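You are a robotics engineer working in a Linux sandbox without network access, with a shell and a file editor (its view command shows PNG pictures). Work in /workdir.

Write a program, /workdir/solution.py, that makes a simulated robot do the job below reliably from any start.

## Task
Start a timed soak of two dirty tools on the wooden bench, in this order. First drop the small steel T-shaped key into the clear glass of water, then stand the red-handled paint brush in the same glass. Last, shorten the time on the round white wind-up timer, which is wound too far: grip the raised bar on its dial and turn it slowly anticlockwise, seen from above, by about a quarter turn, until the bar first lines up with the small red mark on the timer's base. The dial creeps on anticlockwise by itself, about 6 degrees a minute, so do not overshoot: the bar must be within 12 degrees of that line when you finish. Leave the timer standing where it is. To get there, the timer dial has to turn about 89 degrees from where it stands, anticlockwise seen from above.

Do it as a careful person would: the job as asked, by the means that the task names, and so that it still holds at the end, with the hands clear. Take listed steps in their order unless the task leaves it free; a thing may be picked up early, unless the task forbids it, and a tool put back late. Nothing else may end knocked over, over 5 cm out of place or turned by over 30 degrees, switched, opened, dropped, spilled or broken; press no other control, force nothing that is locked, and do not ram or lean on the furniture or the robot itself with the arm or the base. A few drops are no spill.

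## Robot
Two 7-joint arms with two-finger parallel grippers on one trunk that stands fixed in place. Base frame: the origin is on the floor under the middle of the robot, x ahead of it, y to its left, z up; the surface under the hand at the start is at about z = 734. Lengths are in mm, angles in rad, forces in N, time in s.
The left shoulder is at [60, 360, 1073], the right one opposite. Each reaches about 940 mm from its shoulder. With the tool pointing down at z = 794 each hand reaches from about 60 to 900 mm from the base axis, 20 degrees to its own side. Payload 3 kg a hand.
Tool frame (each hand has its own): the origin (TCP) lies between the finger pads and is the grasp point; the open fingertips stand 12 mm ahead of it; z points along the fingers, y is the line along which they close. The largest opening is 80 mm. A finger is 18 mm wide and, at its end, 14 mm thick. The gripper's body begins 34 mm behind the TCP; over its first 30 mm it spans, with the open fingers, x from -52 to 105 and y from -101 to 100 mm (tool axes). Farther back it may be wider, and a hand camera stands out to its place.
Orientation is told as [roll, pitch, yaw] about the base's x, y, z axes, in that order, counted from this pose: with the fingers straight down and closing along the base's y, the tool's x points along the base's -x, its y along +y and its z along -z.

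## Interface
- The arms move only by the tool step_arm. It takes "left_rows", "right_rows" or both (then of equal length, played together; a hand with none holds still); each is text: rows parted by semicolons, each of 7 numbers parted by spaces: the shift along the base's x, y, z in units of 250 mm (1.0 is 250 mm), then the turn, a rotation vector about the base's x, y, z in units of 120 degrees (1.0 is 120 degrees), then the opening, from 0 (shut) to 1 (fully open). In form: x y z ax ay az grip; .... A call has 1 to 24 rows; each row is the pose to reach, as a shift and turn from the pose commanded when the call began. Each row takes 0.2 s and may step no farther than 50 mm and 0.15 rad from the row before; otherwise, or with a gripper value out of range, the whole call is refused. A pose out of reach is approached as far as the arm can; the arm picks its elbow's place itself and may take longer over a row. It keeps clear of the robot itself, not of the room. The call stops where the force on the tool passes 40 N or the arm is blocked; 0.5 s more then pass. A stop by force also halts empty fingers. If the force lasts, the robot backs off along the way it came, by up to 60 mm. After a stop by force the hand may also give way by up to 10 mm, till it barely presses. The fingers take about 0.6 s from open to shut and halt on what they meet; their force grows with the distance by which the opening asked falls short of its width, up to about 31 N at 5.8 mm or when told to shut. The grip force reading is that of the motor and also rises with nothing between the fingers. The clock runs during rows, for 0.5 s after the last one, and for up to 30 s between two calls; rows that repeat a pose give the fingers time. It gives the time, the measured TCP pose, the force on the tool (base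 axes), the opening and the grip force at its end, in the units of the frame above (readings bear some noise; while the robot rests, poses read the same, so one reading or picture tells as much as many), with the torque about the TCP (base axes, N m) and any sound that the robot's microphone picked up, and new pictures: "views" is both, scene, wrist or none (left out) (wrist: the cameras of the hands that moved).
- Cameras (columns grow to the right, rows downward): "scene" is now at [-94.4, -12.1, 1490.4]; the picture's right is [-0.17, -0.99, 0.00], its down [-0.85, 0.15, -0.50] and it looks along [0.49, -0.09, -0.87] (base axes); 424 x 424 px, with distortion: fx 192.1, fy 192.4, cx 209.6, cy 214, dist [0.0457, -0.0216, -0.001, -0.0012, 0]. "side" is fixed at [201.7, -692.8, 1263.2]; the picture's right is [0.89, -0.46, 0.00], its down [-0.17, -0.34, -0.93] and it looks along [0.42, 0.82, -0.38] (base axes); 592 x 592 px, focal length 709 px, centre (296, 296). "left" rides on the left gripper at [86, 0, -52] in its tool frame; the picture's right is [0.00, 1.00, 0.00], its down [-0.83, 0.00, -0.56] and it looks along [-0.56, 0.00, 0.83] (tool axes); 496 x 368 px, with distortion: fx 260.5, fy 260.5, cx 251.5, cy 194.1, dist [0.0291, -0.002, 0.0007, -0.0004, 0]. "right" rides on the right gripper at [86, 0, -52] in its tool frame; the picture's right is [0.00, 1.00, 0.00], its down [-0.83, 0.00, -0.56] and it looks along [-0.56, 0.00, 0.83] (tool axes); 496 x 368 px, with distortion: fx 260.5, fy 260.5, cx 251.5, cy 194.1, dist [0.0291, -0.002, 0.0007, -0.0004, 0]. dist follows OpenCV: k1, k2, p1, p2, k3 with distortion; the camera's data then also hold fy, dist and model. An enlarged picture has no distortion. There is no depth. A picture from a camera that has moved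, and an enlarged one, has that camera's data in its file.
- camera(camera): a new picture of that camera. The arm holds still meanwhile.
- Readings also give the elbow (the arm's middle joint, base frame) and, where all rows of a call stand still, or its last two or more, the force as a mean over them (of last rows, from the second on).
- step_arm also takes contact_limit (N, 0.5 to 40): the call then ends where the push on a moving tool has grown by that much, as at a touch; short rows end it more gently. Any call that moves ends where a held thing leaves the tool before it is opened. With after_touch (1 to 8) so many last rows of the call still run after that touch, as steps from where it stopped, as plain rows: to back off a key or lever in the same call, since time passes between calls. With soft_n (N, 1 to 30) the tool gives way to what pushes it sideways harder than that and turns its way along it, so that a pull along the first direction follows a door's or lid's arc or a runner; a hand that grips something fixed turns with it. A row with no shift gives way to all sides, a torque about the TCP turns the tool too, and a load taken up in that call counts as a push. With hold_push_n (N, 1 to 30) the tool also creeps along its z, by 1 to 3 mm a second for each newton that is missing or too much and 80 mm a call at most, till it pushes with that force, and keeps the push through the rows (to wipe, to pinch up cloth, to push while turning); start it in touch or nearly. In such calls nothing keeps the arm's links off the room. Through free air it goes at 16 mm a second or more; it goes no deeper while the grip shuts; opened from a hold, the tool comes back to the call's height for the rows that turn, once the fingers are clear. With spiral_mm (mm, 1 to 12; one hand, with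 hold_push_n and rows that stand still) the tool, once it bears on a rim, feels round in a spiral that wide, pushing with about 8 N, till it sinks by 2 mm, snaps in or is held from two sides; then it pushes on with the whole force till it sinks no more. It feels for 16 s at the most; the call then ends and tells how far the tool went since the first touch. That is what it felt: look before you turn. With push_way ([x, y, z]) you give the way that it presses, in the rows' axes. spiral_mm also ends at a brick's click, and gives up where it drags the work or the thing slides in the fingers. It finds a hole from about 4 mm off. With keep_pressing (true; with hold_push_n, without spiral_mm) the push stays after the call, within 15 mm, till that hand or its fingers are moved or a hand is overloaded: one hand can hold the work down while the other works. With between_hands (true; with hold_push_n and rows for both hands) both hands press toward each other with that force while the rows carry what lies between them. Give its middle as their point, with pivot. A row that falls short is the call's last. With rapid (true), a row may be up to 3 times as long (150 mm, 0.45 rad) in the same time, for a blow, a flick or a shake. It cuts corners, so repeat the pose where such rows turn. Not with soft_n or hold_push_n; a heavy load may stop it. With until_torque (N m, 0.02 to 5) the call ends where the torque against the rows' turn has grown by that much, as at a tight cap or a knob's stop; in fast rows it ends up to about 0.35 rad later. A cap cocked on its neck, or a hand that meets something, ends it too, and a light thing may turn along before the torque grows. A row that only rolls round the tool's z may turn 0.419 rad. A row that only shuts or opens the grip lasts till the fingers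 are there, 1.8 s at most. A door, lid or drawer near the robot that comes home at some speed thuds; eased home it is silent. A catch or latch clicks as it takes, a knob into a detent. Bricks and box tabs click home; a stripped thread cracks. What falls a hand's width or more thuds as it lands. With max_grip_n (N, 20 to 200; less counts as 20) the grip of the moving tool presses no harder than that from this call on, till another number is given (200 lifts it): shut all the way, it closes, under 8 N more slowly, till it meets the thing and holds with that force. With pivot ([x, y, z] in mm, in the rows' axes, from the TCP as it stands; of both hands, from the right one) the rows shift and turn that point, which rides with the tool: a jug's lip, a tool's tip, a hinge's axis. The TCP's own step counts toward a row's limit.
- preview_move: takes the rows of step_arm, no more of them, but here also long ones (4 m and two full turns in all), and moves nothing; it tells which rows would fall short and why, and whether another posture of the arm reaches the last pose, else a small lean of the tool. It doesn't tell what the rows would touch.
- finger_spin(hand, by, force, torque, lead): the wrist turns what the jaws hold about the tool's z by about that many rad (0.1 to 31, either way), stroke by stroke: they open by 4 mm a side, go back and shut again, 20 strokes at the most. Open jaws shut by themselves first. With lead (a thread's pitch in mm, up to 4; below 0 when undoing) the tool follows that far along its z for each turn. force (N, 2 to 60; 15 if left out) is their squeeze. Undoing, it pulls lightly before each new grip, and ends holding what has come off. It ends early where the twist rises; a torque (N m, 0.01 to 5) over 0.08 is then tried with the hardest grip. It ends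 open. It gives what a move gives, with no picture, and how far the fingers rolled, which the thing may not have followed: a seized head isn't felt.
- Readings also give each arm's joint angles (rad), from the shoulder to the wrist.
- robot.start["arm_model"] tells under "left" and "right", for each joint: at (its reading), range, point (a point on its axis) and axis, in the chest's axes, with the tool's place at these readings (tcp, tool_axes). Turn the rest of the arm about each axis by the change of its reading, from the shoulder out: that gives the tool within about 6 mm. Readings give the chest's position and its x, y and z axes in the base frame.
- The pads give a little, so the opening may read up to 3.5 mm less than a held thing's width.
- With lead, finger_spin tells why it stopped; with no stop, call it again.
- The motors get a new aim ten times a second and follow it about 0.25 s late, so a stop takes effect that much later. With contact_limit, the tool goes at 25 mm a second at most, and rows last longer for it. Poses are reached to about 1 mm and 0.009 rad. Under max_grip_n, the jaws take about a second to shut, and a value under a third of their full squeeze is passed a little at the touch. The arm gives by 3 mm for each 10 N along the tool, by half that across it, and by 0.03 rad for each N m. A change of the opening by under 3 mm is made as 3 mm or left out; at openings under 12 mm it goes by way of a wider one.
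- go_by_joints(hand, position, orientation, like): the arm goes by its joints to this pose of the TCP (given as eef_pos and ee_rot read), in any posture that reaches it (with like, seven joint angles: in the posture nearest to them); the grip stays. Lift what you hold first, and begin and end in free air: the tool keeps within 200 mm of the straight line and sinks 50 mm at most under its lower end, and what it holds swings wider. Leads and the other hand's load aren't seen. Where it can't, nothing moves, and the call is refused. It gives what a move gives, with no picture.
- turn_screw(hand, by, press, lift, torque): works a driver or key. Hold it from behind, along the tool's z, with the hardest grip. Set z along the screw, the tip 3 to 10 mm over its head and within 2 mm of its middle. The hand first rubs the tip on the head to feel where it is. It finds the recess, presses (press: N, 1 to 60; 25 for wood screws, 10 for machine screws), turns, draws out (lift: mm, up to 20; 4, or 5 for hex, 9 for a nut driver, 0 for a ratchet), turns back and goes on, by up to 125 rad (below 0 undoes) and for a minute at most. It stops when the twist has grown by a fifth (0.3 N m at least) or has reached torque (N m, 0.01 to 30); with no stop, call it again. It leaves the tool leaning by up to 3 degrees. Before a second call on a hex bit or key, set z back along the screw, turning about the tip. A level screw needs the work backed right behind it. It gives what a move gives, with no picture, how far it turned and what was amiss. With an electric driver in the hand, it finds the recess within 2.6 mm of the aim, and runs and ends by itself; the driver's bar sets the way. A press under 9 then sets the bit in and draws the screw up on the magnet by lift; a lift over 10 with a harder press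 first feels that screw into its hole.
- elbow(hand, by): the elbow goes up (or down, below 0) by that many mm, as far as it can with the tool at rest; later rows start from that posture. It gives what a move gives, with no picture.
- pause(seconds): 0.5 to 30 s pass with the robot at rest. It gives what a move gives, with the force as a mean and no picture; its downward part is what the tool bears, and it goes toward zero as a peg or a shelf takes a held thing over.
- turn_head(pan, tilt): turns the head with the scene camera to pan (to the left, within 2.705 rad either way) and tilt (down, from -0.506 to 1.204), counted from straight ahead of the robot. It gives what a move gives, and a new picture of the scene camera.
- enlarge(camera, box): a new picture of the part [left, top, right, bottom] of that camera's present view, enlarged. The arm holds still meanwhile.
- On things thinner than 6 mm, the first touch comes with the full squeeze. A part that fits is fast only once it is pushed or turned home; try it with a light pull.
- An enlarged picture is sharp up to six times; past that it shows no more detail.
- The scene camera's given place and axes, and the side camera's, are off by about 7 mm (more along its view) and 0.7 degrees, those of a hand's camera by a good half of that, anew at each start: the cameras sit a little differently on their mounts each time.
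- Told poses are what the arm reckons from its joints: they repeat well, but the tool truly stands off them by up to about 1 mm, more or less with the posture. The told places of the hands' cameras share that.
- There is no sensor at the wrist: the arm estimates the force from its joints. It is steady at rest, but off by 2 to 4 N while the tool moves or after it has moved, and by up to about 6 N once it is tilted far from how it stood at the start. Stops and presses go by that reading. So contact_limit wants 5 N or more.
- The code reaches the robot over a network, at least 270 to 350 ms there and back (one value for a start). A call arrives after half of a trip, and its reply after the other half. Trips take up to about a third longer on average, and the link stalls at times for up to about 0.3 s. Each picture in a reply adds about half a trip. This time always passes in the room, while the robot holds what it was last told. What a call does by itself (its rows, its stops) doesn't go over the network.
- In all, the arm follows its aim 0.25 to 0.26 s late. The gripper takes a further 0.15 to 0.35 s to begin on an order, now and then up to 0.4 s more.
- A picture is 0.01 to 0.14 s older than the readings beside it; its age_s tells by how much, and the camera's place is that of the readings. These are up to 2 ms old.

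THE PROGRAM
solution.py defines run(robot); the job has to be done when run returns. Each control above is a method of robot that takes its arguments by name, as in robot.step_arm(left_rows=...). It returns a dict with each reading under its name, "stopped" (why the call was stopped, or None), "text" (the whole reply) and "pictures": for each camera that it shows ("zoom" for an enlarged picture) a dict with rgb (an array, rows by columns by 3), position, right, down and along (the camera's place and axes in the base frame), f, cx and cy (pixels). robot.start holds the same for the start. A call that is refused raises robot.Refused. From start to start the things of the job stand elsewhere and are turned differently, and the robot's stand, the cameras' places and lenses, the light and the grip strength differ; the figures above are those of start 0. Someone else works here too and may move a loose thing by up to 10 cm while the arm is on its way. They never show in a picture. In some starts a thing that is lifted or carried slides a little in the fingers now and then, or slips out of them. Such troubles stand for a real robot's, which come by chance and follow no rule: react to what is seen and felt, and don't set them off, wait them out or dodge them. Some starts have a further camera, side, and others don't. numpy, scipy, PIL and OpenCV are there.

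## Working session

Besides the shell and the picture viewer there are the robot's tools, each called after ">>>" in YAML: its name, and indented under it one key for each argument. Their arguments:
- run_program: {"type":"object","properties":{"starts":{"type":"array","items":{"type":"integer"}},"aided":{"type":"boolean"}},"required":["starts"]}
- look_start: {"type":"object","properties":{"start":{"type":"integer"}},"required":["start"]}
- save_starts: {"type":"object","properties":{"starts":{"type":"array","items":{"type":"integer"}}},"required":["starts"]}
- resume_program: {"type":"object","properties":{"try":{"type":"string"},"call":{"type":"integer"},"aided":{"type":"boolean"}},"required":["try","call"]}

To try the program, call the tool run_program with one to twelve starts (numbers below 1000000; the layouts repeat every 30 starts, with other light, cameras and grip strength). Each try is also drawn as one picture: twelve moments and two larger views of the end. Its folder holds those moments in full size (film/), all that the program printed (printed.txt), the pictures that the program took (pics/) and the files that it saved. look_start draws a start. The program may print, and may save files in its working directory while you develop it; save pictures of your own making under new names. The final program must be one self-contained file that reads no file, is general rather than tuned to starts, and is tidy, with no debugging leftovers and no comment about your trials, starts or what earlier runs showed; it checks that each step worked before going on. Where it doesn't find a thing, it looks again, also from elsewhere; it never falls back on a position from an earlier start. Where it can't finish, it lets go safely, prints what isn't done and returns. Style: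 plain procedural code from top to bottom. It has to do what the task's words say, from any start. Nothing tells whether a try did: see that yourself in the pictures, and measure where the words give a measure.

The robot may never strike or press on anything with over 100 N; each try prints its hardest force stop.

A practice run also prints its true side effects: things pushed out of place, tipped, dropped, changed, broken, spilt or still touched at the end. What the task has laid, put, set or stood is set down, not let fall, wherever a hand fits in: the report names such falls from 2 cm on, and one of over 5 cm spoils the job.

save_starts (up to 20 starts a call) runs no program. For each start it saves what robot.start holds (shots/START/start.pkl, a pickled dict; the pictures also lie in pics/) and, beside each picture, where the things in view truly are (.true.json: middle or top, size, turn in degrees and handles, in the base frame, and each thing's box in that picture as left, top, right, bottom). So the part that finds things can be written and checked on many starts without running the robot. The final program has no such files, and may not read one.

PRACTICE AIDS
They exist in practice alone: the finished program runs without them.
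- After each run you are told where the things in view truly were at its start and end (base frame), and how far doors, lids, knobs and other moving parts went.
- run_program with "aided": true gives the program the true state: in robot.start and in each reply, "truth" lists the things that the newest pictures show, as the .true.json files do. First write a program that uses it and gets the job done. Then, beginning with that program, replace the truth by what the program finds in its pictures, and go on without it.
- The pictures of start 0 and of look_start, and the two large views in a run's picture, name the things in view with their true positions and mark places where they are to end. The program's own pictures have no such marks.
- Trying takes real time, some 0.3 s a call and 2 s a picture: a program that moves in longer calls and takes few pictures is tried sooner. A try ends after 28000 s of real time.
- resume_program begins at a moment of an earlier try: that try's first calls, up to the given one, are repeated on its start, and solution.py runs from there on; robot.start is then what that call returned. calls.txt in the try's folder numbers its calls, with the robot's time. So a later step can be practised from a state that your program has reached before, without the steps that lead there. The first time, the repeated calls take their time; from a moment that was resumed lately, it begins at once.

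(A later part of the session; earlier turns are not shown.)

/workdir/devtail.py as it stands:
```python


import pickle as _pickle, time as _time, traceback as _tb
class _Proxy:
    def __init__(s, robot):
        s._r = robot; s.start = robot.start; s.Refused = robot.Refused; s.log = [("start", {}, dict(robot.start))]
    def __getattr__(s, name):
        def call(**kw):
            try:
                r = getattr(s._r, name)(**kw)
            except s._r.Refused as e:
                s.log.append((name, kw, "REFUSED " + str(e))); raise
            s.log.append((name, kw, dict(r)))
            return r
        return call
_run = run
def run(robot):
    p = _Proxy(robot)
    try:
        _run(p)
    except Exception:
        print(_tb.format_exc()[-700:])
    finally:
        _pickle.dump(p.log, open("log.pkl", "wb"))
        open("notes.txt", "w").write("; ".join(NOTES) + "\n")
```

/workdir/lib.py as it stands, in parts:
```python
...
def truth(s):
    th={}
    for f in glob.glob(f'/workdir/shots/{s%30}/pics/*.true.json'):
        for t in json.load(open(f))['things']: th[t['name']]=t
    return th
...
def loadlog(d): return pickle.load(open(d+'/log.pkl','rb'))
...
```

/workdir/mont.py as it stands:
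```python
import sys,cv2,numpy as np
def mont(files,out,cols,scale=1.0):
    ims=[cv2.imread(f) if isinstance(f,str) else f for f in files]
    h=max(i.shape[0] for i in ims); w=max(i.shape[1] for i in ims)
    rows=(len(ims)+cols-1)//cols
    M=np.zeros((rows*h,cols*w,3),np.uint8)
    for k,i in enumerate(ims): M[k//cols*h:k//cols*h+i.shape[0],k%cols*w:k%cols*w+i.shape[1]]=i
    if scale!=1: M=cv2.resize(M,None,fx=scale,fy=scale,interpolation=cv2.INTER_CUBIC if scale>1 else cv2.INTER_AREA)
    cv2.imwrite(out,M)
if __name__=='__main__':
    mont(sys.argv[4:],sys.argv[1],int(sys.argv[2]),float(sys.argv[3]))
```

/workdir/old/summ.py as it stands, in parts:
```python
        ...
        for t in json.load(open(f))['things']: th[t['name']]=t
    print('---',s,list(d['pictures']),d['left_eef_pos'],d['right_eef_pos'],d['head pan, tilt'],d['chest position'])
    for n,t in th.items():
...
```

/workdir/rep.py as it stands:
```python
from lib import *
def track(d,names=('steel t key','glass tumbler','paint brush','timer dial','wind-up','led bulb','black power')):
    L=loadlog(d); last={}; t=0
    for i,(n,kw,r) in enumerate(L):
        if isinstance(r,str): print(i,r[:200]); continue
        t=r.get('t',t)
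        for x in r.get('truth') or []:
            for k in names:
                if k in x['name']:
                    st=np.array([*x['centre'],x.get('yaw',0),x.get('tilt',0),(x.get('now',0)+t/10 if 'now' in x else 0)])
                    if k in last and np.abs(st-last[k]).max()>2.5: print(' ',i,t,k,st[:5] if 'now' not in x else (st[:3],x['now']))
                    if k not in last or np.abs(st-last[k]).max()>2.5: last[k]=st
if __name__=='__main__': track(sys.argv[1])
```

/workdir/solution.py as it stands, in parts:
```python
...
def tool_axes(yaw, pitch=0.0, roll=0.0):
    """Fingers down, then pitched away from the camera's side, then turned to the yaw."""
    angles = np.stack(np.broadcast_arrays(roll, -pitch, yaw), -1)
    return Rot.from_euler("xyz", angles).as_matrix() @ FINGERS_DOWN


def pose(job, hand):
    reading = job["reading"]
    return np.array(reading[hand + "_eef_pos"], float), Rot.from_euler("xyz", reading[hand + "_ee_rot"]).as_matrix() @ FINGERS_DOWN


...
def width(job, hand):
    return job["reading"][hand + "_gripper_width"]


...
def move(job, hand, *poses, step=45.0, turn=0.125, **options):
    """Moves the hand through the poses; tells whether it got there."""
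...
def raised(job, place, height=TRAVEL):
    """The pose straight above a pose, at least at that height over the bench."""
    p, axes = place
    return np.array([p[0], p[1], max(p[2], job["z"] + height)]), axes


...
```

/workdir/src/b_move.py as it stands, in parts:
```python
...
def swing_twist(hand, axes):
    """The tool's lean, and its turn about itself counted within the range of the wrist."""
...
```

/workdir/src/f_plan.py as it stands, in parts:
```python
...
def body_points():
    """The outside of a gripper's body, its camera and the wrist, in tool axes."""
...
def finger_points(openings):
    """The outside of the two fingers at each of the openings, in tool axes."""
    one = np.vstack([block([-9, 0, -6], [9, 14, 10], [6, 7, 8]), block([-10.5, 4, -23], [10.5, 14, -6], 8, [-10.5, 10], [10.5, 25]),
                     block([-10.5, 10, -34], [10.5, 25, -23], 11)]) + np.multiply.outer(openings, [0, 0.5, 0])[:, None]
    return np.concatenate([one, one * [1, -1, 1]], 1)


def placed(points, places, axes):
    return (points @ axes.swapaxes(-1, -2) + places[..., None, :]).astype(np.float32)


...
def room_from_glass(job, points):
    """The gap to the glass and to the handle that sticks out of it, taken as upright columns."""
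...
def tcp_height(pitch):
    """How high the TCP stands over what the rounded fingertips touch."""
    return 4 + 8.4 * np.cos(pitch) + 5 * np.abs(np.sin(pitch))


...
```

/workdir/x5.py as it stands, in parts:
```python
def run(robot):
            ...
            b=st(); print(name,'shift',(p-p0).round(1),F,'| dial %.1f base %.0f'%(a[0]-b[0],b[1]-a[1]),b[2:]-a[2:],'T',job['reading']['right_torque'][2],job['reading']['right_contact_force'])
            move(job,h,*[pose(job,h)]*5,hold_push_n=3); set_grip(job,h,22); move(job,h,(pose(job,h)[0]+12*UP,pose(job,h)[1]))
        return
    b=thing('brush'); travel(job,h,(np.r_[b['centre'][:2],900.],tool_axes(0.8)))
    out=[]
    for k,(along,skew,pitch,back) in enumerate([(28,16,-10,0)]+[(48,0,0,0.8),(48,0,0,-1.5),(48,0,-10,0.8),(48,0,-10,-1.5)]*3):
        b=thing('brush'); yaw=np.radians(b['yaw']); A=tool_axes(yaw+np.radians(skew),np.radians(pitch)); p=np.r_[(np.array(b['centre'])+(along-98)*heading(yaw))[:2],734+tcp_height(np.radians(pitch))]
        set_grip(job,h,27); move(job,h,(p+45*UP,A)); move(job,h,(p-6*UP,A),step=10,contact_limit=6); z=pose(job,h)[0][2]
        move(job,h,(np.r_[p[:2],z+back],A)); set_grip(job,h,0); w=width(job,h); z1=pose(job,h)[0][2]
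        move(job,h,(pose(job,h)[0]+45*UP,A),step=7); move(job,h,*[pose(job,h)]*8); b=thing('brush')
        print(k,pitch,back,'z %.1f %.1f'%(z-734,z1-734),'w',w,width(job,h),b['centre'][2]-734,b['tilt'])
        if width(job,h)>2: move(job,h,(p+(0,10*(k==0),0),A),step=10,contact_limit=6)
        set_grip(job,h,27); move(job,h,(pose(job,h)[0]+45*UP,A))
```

>>> run_program:
  starts: [150,132]
  aided: true

```text
start 150: the program ran to its end; ended at 210 s after 147 calls; force stops 2, the hardest at 40 N; side effects: black adapter was pushed out of place; picture: runs/016_start150/film.png
truly, at the start (base frame, mm): small steel t key middle [636.0, -59.0, 738.0], turned 86.0 degrees; glass tumbler middle [545.0, -58.0, 780.0], turned -90.0 degrees; medium red paint brush middle [591.0, 66.0, 741.0], turned 31.0 degrees; timer dial middle [667.0, -163.0, 763.0], turned to 268.8 degrees (shut 0.0, open 330.0); brown capacitor middle [640.0, -265.0, 757.0], turned -64.0 degrees; brown capacitor middle [649.0, -260.0, 757.0], turned -63.0 degrees; keyboard power slider middle [626.0, -245.0, 751.0], slid to 0.0 (shut 0.0, open 5.0); black keyboard middle [646.0, -321.0, 745.0], turned -63.0 degrees; black and red screwdriver middle [611.0, -432.0, 749.0], turned -53.0 degrees; green aaa battery middle [661.0, -250.0, 747.0], turned -63.0 degrees; grey aaa battery middle [641.0, -211.0, 747.0], turned -63.0 degrees; black webbing strap middle [566.0, 212.0, 743.0], its own corners [[564.0, 84.0, 735.0], [556.0, 244.0, 747.0], [537.0, 268.0, 741.0], [534.0, 91.0, 735.0]], 88% lying open; carriage guide rod middle [741.0, -345.0, 752.0], slid to 0.0 (shut 0.0, open 26.0); pale grey light switch middle [577.0, 248.0, 740.0], turned -73.0 degrees; round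 wind-up timer middle [667.0, -163.0, 747.0], turned -63.0 degrees; big led bulb middle [670.0, 65.0, 766.0], turned -76.0 degrees
truly, at the end (base frame, mm): small steel t key middle [636.0, -59.0, 738.0], turned 86.0 degrees; glass tumbler middle [545.0, -58.0, 780.0], turned -90.0 degrees; medium red paint brush middle [560.0, 123.0, 741.0], turned 18.0 degrees; timer dial middle [667.0, -163.0, 763.0], turned to 247.8 degrees (shut 0.0, open 330.0); black power adapter middle [562.0, 74.0, 749.0], turned 175.0 degrees; black webbing strap middle [564.0, 222.0, 743.0], its own corners [[562.0, 98.0, 735.0], [557.0, 249.0, 746.0], [536.0, 271.0, 742.0], [531.0, 103.0, 735.0]], 86% lying open; big led bulb middle [676.0, 116.0, 765.0], turned -103.0 degrees; pale grey light switch middle [577.0, 248.0, 740.0], turned -73.0 degrees; blue bottle opener middle [696.0, 207.0, 736.0], turned -150.0 degrees; grey battery cover middle [740.0, 33.0, 741.0], turned -133.0 degrees; red perfume bottle middle [721.0, 279.0, 749.0], turned 35.0 degrees; black aerial middle [520.0, 400.0, 740.0], turned -90.0 degrees; round wind-up timer middle [667.0, -163.0, 747.0], turned -63.0 degrees; white card insert middle [580.0, 560.0, 763.0], turned -167.0 degrees; grey aaa battery middle [641.0, -211.0, 747.0], turned -63.0 degrees; black trim bar middle [638.0, 507.0, 741.0], turned -159.0 degrees
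truly, parts that move: timer dial turns from 0 (shut) to 330 (open) degrees: 268.8 at the start, 247.8 to 268.8 on the way, 247.8 at the end; keyboard power slider slides from 0 (shut) to 5 (open) mm: 0 at the start, 0 to 0 on the way, 0 at the end; carriage guide rod slides from 0 (shut) to 26 (open) mm: 0 at the start, 0 to 0 on the way, 0 at the end
0 -10 0 z 14.2 14.2 w 18.6 18.6 54.0 1
1 0 0.8 z 40.7 41.7 w 0.0 0.0 7.0 2
2 0 -1.5 z 40.5 40.4 w 0.0 0.0 7.0 2
3 -10 0.8 z 42.0 42.9 w 0.0 0.0 7.0 2
4 -10 -1.5 z 41.9 42.0 w 0.0 0.0 7.0 2
5 0 0.8 z 40.8 40.9 w 0.0 0.0 7.0 2
6 0 -1.5 z 40.6 40.6 w 0.0 0.0 7.0 2
7 -10 0.8 z 42.1 42.1 w 0.0 0.0 7.0 2
8 -10 -1.5 z 42.0 41.9 w 0.0 0.0 7.0 2
9 0 0.8 z 40.7 41.8 w 0.0 0.0 7.0 2
10 0 -1.5 z 40.7 40.6 w 0.0 0.0 7.0 2
11 -10 0.8 z 42.1 43.2 w 0.0 0.0 7.0 2
12 -10 -1.5 z 41.9 42.4 w 5.4 0.0 7.0 2

start 132: the program ran to its end; ended at 138 s after 99 calls; force stops 0; side effects: none; picture: runs/016_start132/film.png
truly, at the start (base frame, mm): small steel t key middle [530.0, -87.0, 738.0], turned 0.0 degrees; glass tumbler middle [545.0, -8.0, 780.0], turned -90.0 degrees; medium red paint brush middle [591.0, 117.0, 741.0], turned 31.0 degrees; timer dial middle [667.0, -113.0, 763.0], turned to 268.9 degrees (shut 0.0, open 330.0); black webbing strap middle [566.0, 262.0, 743.0], its own corners [[564.0, 135.0, 735.0], [556.0, 295.0, 747.0], [537.0, 318.0, 741.0], [534.0, 142.0, 735.0]], 88% lying open; pale grey light switch middle [577.0, 298.0, 740.0], turned -73.0 degrees; big led bulb middle [670.0, 115.0, 766.0], turned -76.0 degrees; black power adapter middle [601.0, 61.0, 749.0], turned 176.0 degrees; blue bottle opener middle [696.0, 257.0, 736.0], turned -150.0 degrees; red perfume bottle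 middle [721.0, 329.0, 749.0], turned 35.0 degrees; black aerial middle [520.0, 450.0, 740.0], turned -90.0 degrees; keyboard power slider middle [626.0, -195.0, 751.0], slid to 0.0 (shut 0.0, open 5.0); brown capacitor middle [640.0, -215.0, 757.0], turned -64.0 degrees; brown capacitor middle [649.0, -210.0, 757.0], turned -63.0 degrees; grey aaa battery middle [641.0, -161.0, 747.0], turned -63.0 degrees; black and red screwdriver middle [611.0, -382.0, 749.0], turned -53.0 degrees
truly, at the end (base frame, mm): small steel t key middle [530.0, -87.0, 738.0], turned 0.0 degrees; glass tumbler middle [545.0, -8.0, 780.0], turned -90.0 degrees; medium red paint brush middle [591.0, 117.0, 741.0], turned 31.0 degrees; timer dial middle [660.0, -117.0, 763.0], turned to 195.7 degrees (shut 0.0, open 330.0); round wind-up timer middle [660.0, -117.0, 747.0], turned -23.0 degrees; grey aaa battery middle [641.0, -161.0, 747.0], turned -62.0 degrees; green aaa battery middle [661.0, -200.0, 747.0], turned -62.0 degrees; keyboard power slider middle [626.0, -195.0, 751.0], slid to 0.0 (shut 0.0, open 5.0); brown capacitor middle [649.0, -210.0, 757.0], turned -63.0 degrees; brown capacitor middle [640.0, -215.0, 757.0], turned -63.0 degrees; black lens carriage middle [748.0, -225.0, 748.0], turned -90.0 degrees; black keyboard middle [646.0, -271.0, 745.0], turned -63.0 degrees; black power adapter middle [601.0, 61.0, 749.0], turned 176.0 degrees; carriage guide rod middle [741.0, -295.0, 752.0], slid to 0.0 (shut 0.0, open 26.0); grey battery cover middle [740.0, 83.0, 741.0], turned -133.0 degrees; big led bulb middle [670.0, 115.0, 766.0], turned -76.0 degrees
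truly, parts that move: timer dial turns from 0 (shut) to 330 (open) degrees: 268.9 at the start, 195.7 to 268.9 on the way, 195.7 at the end; keyboard power slider slides from 0 (shut) to 5 (open) mm: 0 at the start, 0 to 0 on the way, 0 at the end; carriage guide rod slides from 0 (shut) to 26 (open) mm: 0 at the start, 0 to 0 on the way, 0 at the end; keyboard battery spring slides from 0 (shut) to 6 (open) mm: 2.6 at the start, 2.6 to 2.6 on the way, 2.6 at the end
plain shift [ 2.3  1.  -0.3] [-9.3, -3.2, 30.6] | dial 17.2 base 3 [3. 1.] T -0.29 [-3.5, -0.3, 29.7]
soft shift [ 1.7  0.9 -0.3] [-1.0, -0.3, 29.5] | dial 18.3 base 1 [2. 1.] T -0.18 [-0.5, 1.1, 31.8]
slow shift [ 2.3  0.8 -0.5] [-9.3, -2.1, 30.1] | dial 11.8 base 3 [3. 1.] T -0.22 [-0.4, -2.1, 31.0]
p10 shift [0.4 0.3 0. ] [1.2, 0.6, 10.1] | dial 0.0 base 8 [0. 2.] T -0.07 [0.8, 1.2, 8.1]
p10slow shift [ 0.4  0.3 -0.1] [-1.1, 2.1, 8.6] | dial 0.1 base 6 [0. 0.] T -0.02 [-1.2, 1.6, 9.6]
p18 shift [0.9 0.5 0. ] [-3.2, -0.2, 16.7] | dial 0.0 base 8 [1. 1.] T -0.09 [-2.9, 1.0, 19.0]
p18slow shift [ 1.7  0.7 -0.1] [-1.1, 0.3, 16.5] | dial 0.2 base 6 [2. 1.] T -0.12 [-1.3, 3.2, 18.2]
fast shift [2.1 1.  0. ] [-9.1, -0.6, 31.9] | dial 15.5 base 4 [3. 1.] T -0.16 [-3.0, -0.6, 29.3]
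```

```bash
cd /workdir && python3 - <<'EOF'
from lib import *
L=loadlog('runs/016_start150'); last={}
for i,(n,kw,r) in enumerate(L[:40]):
    for t in r.get('truth') or []:
        for k in ('black power','paint brush','bulb'):
            if k in t['name']:
                s=np.array([*t['centre'],t['yaw']])
                if k in last and np.abs(s-last[k]).max()>3: print(i,k,s,r.get('right_eef_pos'))
                last[k]=s
s=open('x5.py').read()
s=s.replace("if width(job,h)>2: move(job,h,(p+(0,10*(k==0),0),A),step=10,contact_limit=6)","""if k==0:
            move(job,h,raised(job,pose(job,h),130)); p=np.r_[c[0]-55,c[1]+55,p[2]]; A=tool_axes(np.radians(25),np.radians(pitch)); move(job,h,raised(job,(p,A),130))
        if width(job,h)>2: move(job,h,(p,A),step=10,contact_limit=6)""")
s=s.replace("        move(job,h,(np.r_[p[:2],z+back],A))","        if z>752: print('blocked',z); return\n        move(job,h,(np.r_[p[:2],z+back],A))")
s=s.replace("p=np.r_[c[0]-55,c[1]+55,p[2]]; A=tool_axes(np.radians(25)","p=np.r_[c[0]-125,c[1]+235,p[2]]; A=tool_axes(np.radians(55)")
open('x5.py','w').write(s)
EOF
cat src/[a-y]_*.py x5.py > solution.py
```

```text
Traceback (most recent call last):
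  File "<stdin>", line 2, in <module>
  File "/workdir/lib.py", line 13, in loadlog
    def loadlog(d): return pickle.load(open(d+'/log.pkl','rb'))
                                       ~~~~^^^^^^^^^^^^^^^^^^^
FileNotFoundError: [Errno 2] No such file or directory: 'runs/016_start150/log.pkl'
```

```bash
cd /workdir && python3 - <<'EOF'
s=open('x5.py').read()
s=s.replace("p+(0,10*(k==0),0)","p+(-4*(k==0),14*(k==0),0)").replace("(48,","(40,")
s=s.replace("        move(job,h,(np.r_[p[:2],z+back],A))","        if z>753: print('blocked',z); return\n        move(job,h,(np.r_[p[:2],z+back],A))")
s=s.replace("if width(job,h)>2: move(job,h,","if width(job,h)>2: move(job,h,(p+(-4*(k==0),14*(k==0),20),A)); move(job,h,")
open('x5.py','w').write(s)
EOF
cat src/[a-y]_*.py x5.py devtail.py > solution.py
```

```text
(no output)
```

>>> run_program:
  starts: [150]
  aided: true

```text
start 150: the program ran to its end; ended at 245 s after 166 calls; force stops 1, the hardest at 40 N; side effects: none; picture: runs/017_start150/film.png
truly, at the start (base frame, mm): small steel t key middle [636.0, -59.0, 738.0], turned 86.0 degrees; glass tumbler middle [545.0, -58.0, 780.0], turned -90.0 degrees; medium red paint brush middle [591.0, 66.0, 741.0], turned 31.0 degrees; timer dial middle [667.0, -163.0, 763.0], turned to 268.8 degrees (shut 0.0, open 330.0); brown capacitor middle [640.0, -265.0, 757.0], turned -64.0 degrees; brown capacitor middle [649.0, -260.0, 757.0], turned -63.0 degrees; keyboard power slider middle [626.0, -245.0, 751.0], slid to 0.0 (shut 0.0, open 5.0); black keyboard middle [646.0, -321.0, 745.0], turned -63.0 degrees; black and red screwdriver middle [611.0, -432.0, 749.0], turned -53.0 degrees; green aaa battery middle [661.0, -250.0,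 747.0], turned -63.0 degrees; grey aaa battery middle [641.0, -211.0, 747.0], turned -63.0 degrees; black webbing strap middle [566.0, 212.0, 743.0], its own corners [[564.0, 84.0, 735.0], [556.0, 244.0, 747.0], [537.0, 268.0, 741.0], [534.0, 91.0, 735.0]], 88% lying open; carriage guide rod middle [741.0, -345.0, 752.0], slid to 0.0 (shut 0.0, open 26.0); pale grey light switch middle [577.0, 248.0, 740.0], turned -73.0 degrees; round wind-up timer middle [667.0, -163.0, 747.0], turned -63.0 degrees; big led bulb middle [670.0, 65.0, 766.0], turned -76.0 degrees
truly, at the end (base frame, mm): small steel t key middle [636.0, -59.0, 738.0], turned 86.0 degrees; glass tumbler middle [544.0, -60.0, 780.0], turned -91.0 degrees; medium red paint brush middle [565.0, 91.0, 741.0], turned 41.0 degrees; timer dial middle [667.0, -163.0, 763.0], turned to 244.3 degrees (shut 0.0, open 330.0); black power adapter middle [605.0, 10.0, 749.0], turned 176.0 degrees; big led bulb middle [670.0, 67.0, 765.0], turned -76.0 degrees; black webbing strap middle [567.0, 212.0, 743.0], its own corners [[564.0, 84.0, 735.0], [556.0, 245.0, 747.0], [537.0, 268.0, 741.0], [534.0, 91.0, 735.0]], 88% lying open; pale grey light switch middle [577.0, 248.0, 740.0], turned -73.0 degrees; grey battery cover middle [740.0, 33.0, 741.0], turned -133.0 degrees; blue bottle opener middle [696.0, 207.0, 736.0], turned -150.0 degrees; round wind-up timer middle [667.0, -163.0, 747.0], turned -63.0 degrees; grey aaa battery middle [641.0, -211.0, 747.0], turned -63.0 degrees; red perfume bottle middle [721.0, 279.0, 749.0], turned 35.0 degrees; black aerial middle [520.0, 400.0, 740.0], turned -90.0 degrees; keyboard power slider middle [626.0, -245.0, 751.0], slid to 0.0 (shut 0.0, open 5.0); green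 aaa battery middle [661.0, -250.0, 747.0], turned -63.0 degrees
truly, parts that move: timer dial turns from 0 (shut) to 330 (open) degrees: 268.8 at the start, 244.3 to 268.8 on the way, 244.3 at the end; keyboard power slider slides from 0 (shut) to 5 (open) mm: 0 at the start, 0 to 0 on the way, 0 at the end; carriage guide rod slides from 0 (shut) to 26 (open) mm: 0 at the start, 0 to 0 on the way, 0 at the end
0 -10 0 z 14.2 14.2 w 18.6 18.6 54.0 1
1 0 0.8 z 12.7 13.6 w 20.0 20.0 51.0 2
2 0 -1.5 z 12.6 12.6 w 20.0 20.0 50.0 1
3 -10 0.8 z 13.9 15.1 w 20.0 0.0 7.0 2
4 -10 -1.5 z 14.0 14.0 w 20.0 20.0 50.0 2
5 0 0.8 z 12.8 13.5 w 20.0 0.0 7.0 1
6 0 -1.5 z 12.7 12.6 w 20.0 20.0 50.0 1
7 -10 0.8 z 14.2 15.0 w 20.0 20.0 52.0 1
8 -10 -1.5 z 14.2 14.0 w 20.0 20.0 50.0 1
9 0 0.8 z 12.6 13.3 w 20.0 20.0 51.0 1
10 0 -1.5 z 12.8 12.6 w 20.0 20.0 50.0 1
11 -10 0.8 z 13.9 15.1 w 20.0 20.0 51.0 1
12 -10 -1.5 z 14.3 14.0 w 20.0 0.0 7.0 1
```

```bash
cd /workdir && cat > blocked.py <<'EOF'
from lib import *
def box_dist(P,t):
    c=np.array(t['centre']); s=np.array(t['size'])/2; R=Rot.from_euler('z',t['yaw'],degrees=True).as_matrix()
    q=np.abs((P-c)@R)-s
    return np.linalg.norm(np.maximum(q,0),axis=1)+np.minimum(q.max(1),0)
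for d in sys.argv[1:]:
    L=loadlog(d); T={}
    for i,(n,kw,r) in enumerate(L):
        if isinstance(r,str): continue
        for t in r.get('truth') or []: T[t['name']]=t
        if n=='step_arm' and r['stopped'] and 'left the tool' not in r['stopped']:
            h='left' if 'left_rows' in kw else 'right'; job={'reading':r,'z':734.,'handle':[],'glass':np.array(T['glass tumbler']['centre'][:2])}
            p,A=pose(job,h)
            if p[2]-734-tcp_height(np.arccos(-A[2,2]))<3 or abs(p[2]-779)<3 and np.linalg.norm(p[:2]-T['timer dial']['centre'][:2])<9: continue
            B=np.vstack([body_points(),finger_points(np.array([width(job,h)]))[0]]); P=placed(B,p,A)
            g=room_from_glass(job,P[:,None]); out=[('glass',g.min(),B[g.argmin()])]
            for k,t in T.items():
                if 'size' in t and 'yaw' in t and 'glass' not in k:
                    g=box_dist(P,t); out.append((k[-10:],g.min(),B[g.argmin()]))
            out.sort(key=lambda x:x[1])
            print(d[-8:],i,p,np.degrees(swing_twist(h,A)).round(),r[h+'_contact_force'],r['stopped'][28:62],[(k,round(float(g),1),b.round().tolist()) for k,g,b in out[:2]])
EOF
python3 blocked.py runs/017_start150 runs/015_* ; python3 rep.py runs/015_start132 | grep -i 'glass\|power\|bulb'; python3 -c "
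from lib import *
T=truth(0); print([t for n,t in T.items() if 'black power' in n])"
```

```text
start110 69 [630.1  49.4 903.8] [ 57.  33. -59.] [-1.2, 0.4, -4.1] d): the force on the tool changed  [('aint brush', 27.0, [-52.0, -17.0, -44.0]), ('glass', 48.0, [-52.0, -17.0, -44.0])]
start129 54 [634.7 135.6 773.5] [ 7. -7. 44.] [-2.0, -0.5, 0.8] d): the force on the tool changed  [('er adapter', 3.0, [-9.0, -30.0, 10.0]), ('aint brush', 14.1, [9.0, -16.0, 10.0])]
start129 105 [601.7  62.3 995.5] [ 59.  34. -59.] [-1.7, -0.7, -2.6] ): the force on the tool changed b [('aint brush', 37.9, [-52.0, -8.0, -44.0]), ('glass', 137.7, [-52.0, -17.0, -44.0])]
start129 114 [595.8  72.1 919.1] [ 54.  31. -60.] [-1.6, -2.2, -0.5] d): the force on the tool changed  [('aint brush', 42.0, [-52.0, 17.0, -44.0]), ('glass', 67.0, [-52.0, 17.0, -44.0])]
start132 70 [531.6 -79.5 750.8] [  30.  -19. -122.] [0.9, 2.8, 2.4] ): the force on the tool changed b [('teel t key', -0.6, [-3.0, 19.0, 10.0]), ('k keyboard', 11.2, [-19.0, 101.0, -34.0])]
start132 106 [532.3 -76.4 750.9] [  33.  -15. -114.] [0.5, 1.3, 1.0] ): the force on the tool changed b [('teel t key', -0.5, [-3.0, 17.0, 10.0]), ('k keyboard', 10.8, [-19.0, 101.0, -34.0])]
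start132 142 [532.  -75.6 751. ] [  33.  -15. -114.] [0.6, 0.7, 0.3] ): the force on the tool changed b [('teel t key', -1.6, [-9.0, 12.0, 10.0]), ('k keyboard', 11.4, [-19.0, 77.0, -34.0])]
start132 162 [533.5  81.5 759.2] [-11.  10.  47.] [-2.7, 1.3, 1.3] d): the force on the tool changed  [('aint brush', -0.8, [-9.0, 14.0, 10.0]), ('er adapter', 0.5, [-10.0, -28.0, -6.0])]
start132 196 [526.1  81.4 752.6] [-15.  13.  51.] [-1.8, 0.2, 3.6] d): the force on the tool changed  [('aint brush', -6.0, [-9.0, -17.0, 10.0]), ('er adapter', 2.7, [-10.0, -38.0, -17.0])]
start132 286 [525.2  30.4 872.5] [ 54.  31. -60.] [1.1, 1.6, 2.4] d): the force on the tool changed  [('aint brush', 6.1, [-52.0, -17.0, -44.0]), ('glass', 20.1, [-52.0, -17.0, -44.0])]
start150 177 [523.5 -20.1 890. ] [ 66.  39. -55.] [-3.5, -0.2, 0.1] d): the force on the tool changed  [('aint brush', 7.6, [-52.0, -17.0, -44.0]), ('glass', 22.6, [-52.0, -17.0, -44.0])]
  145 309.0 glass tumbler [545.  -5. 780. -91.   0.]
  196 423.7 black power [607.  61. 749. 176.   0.]
[]
```

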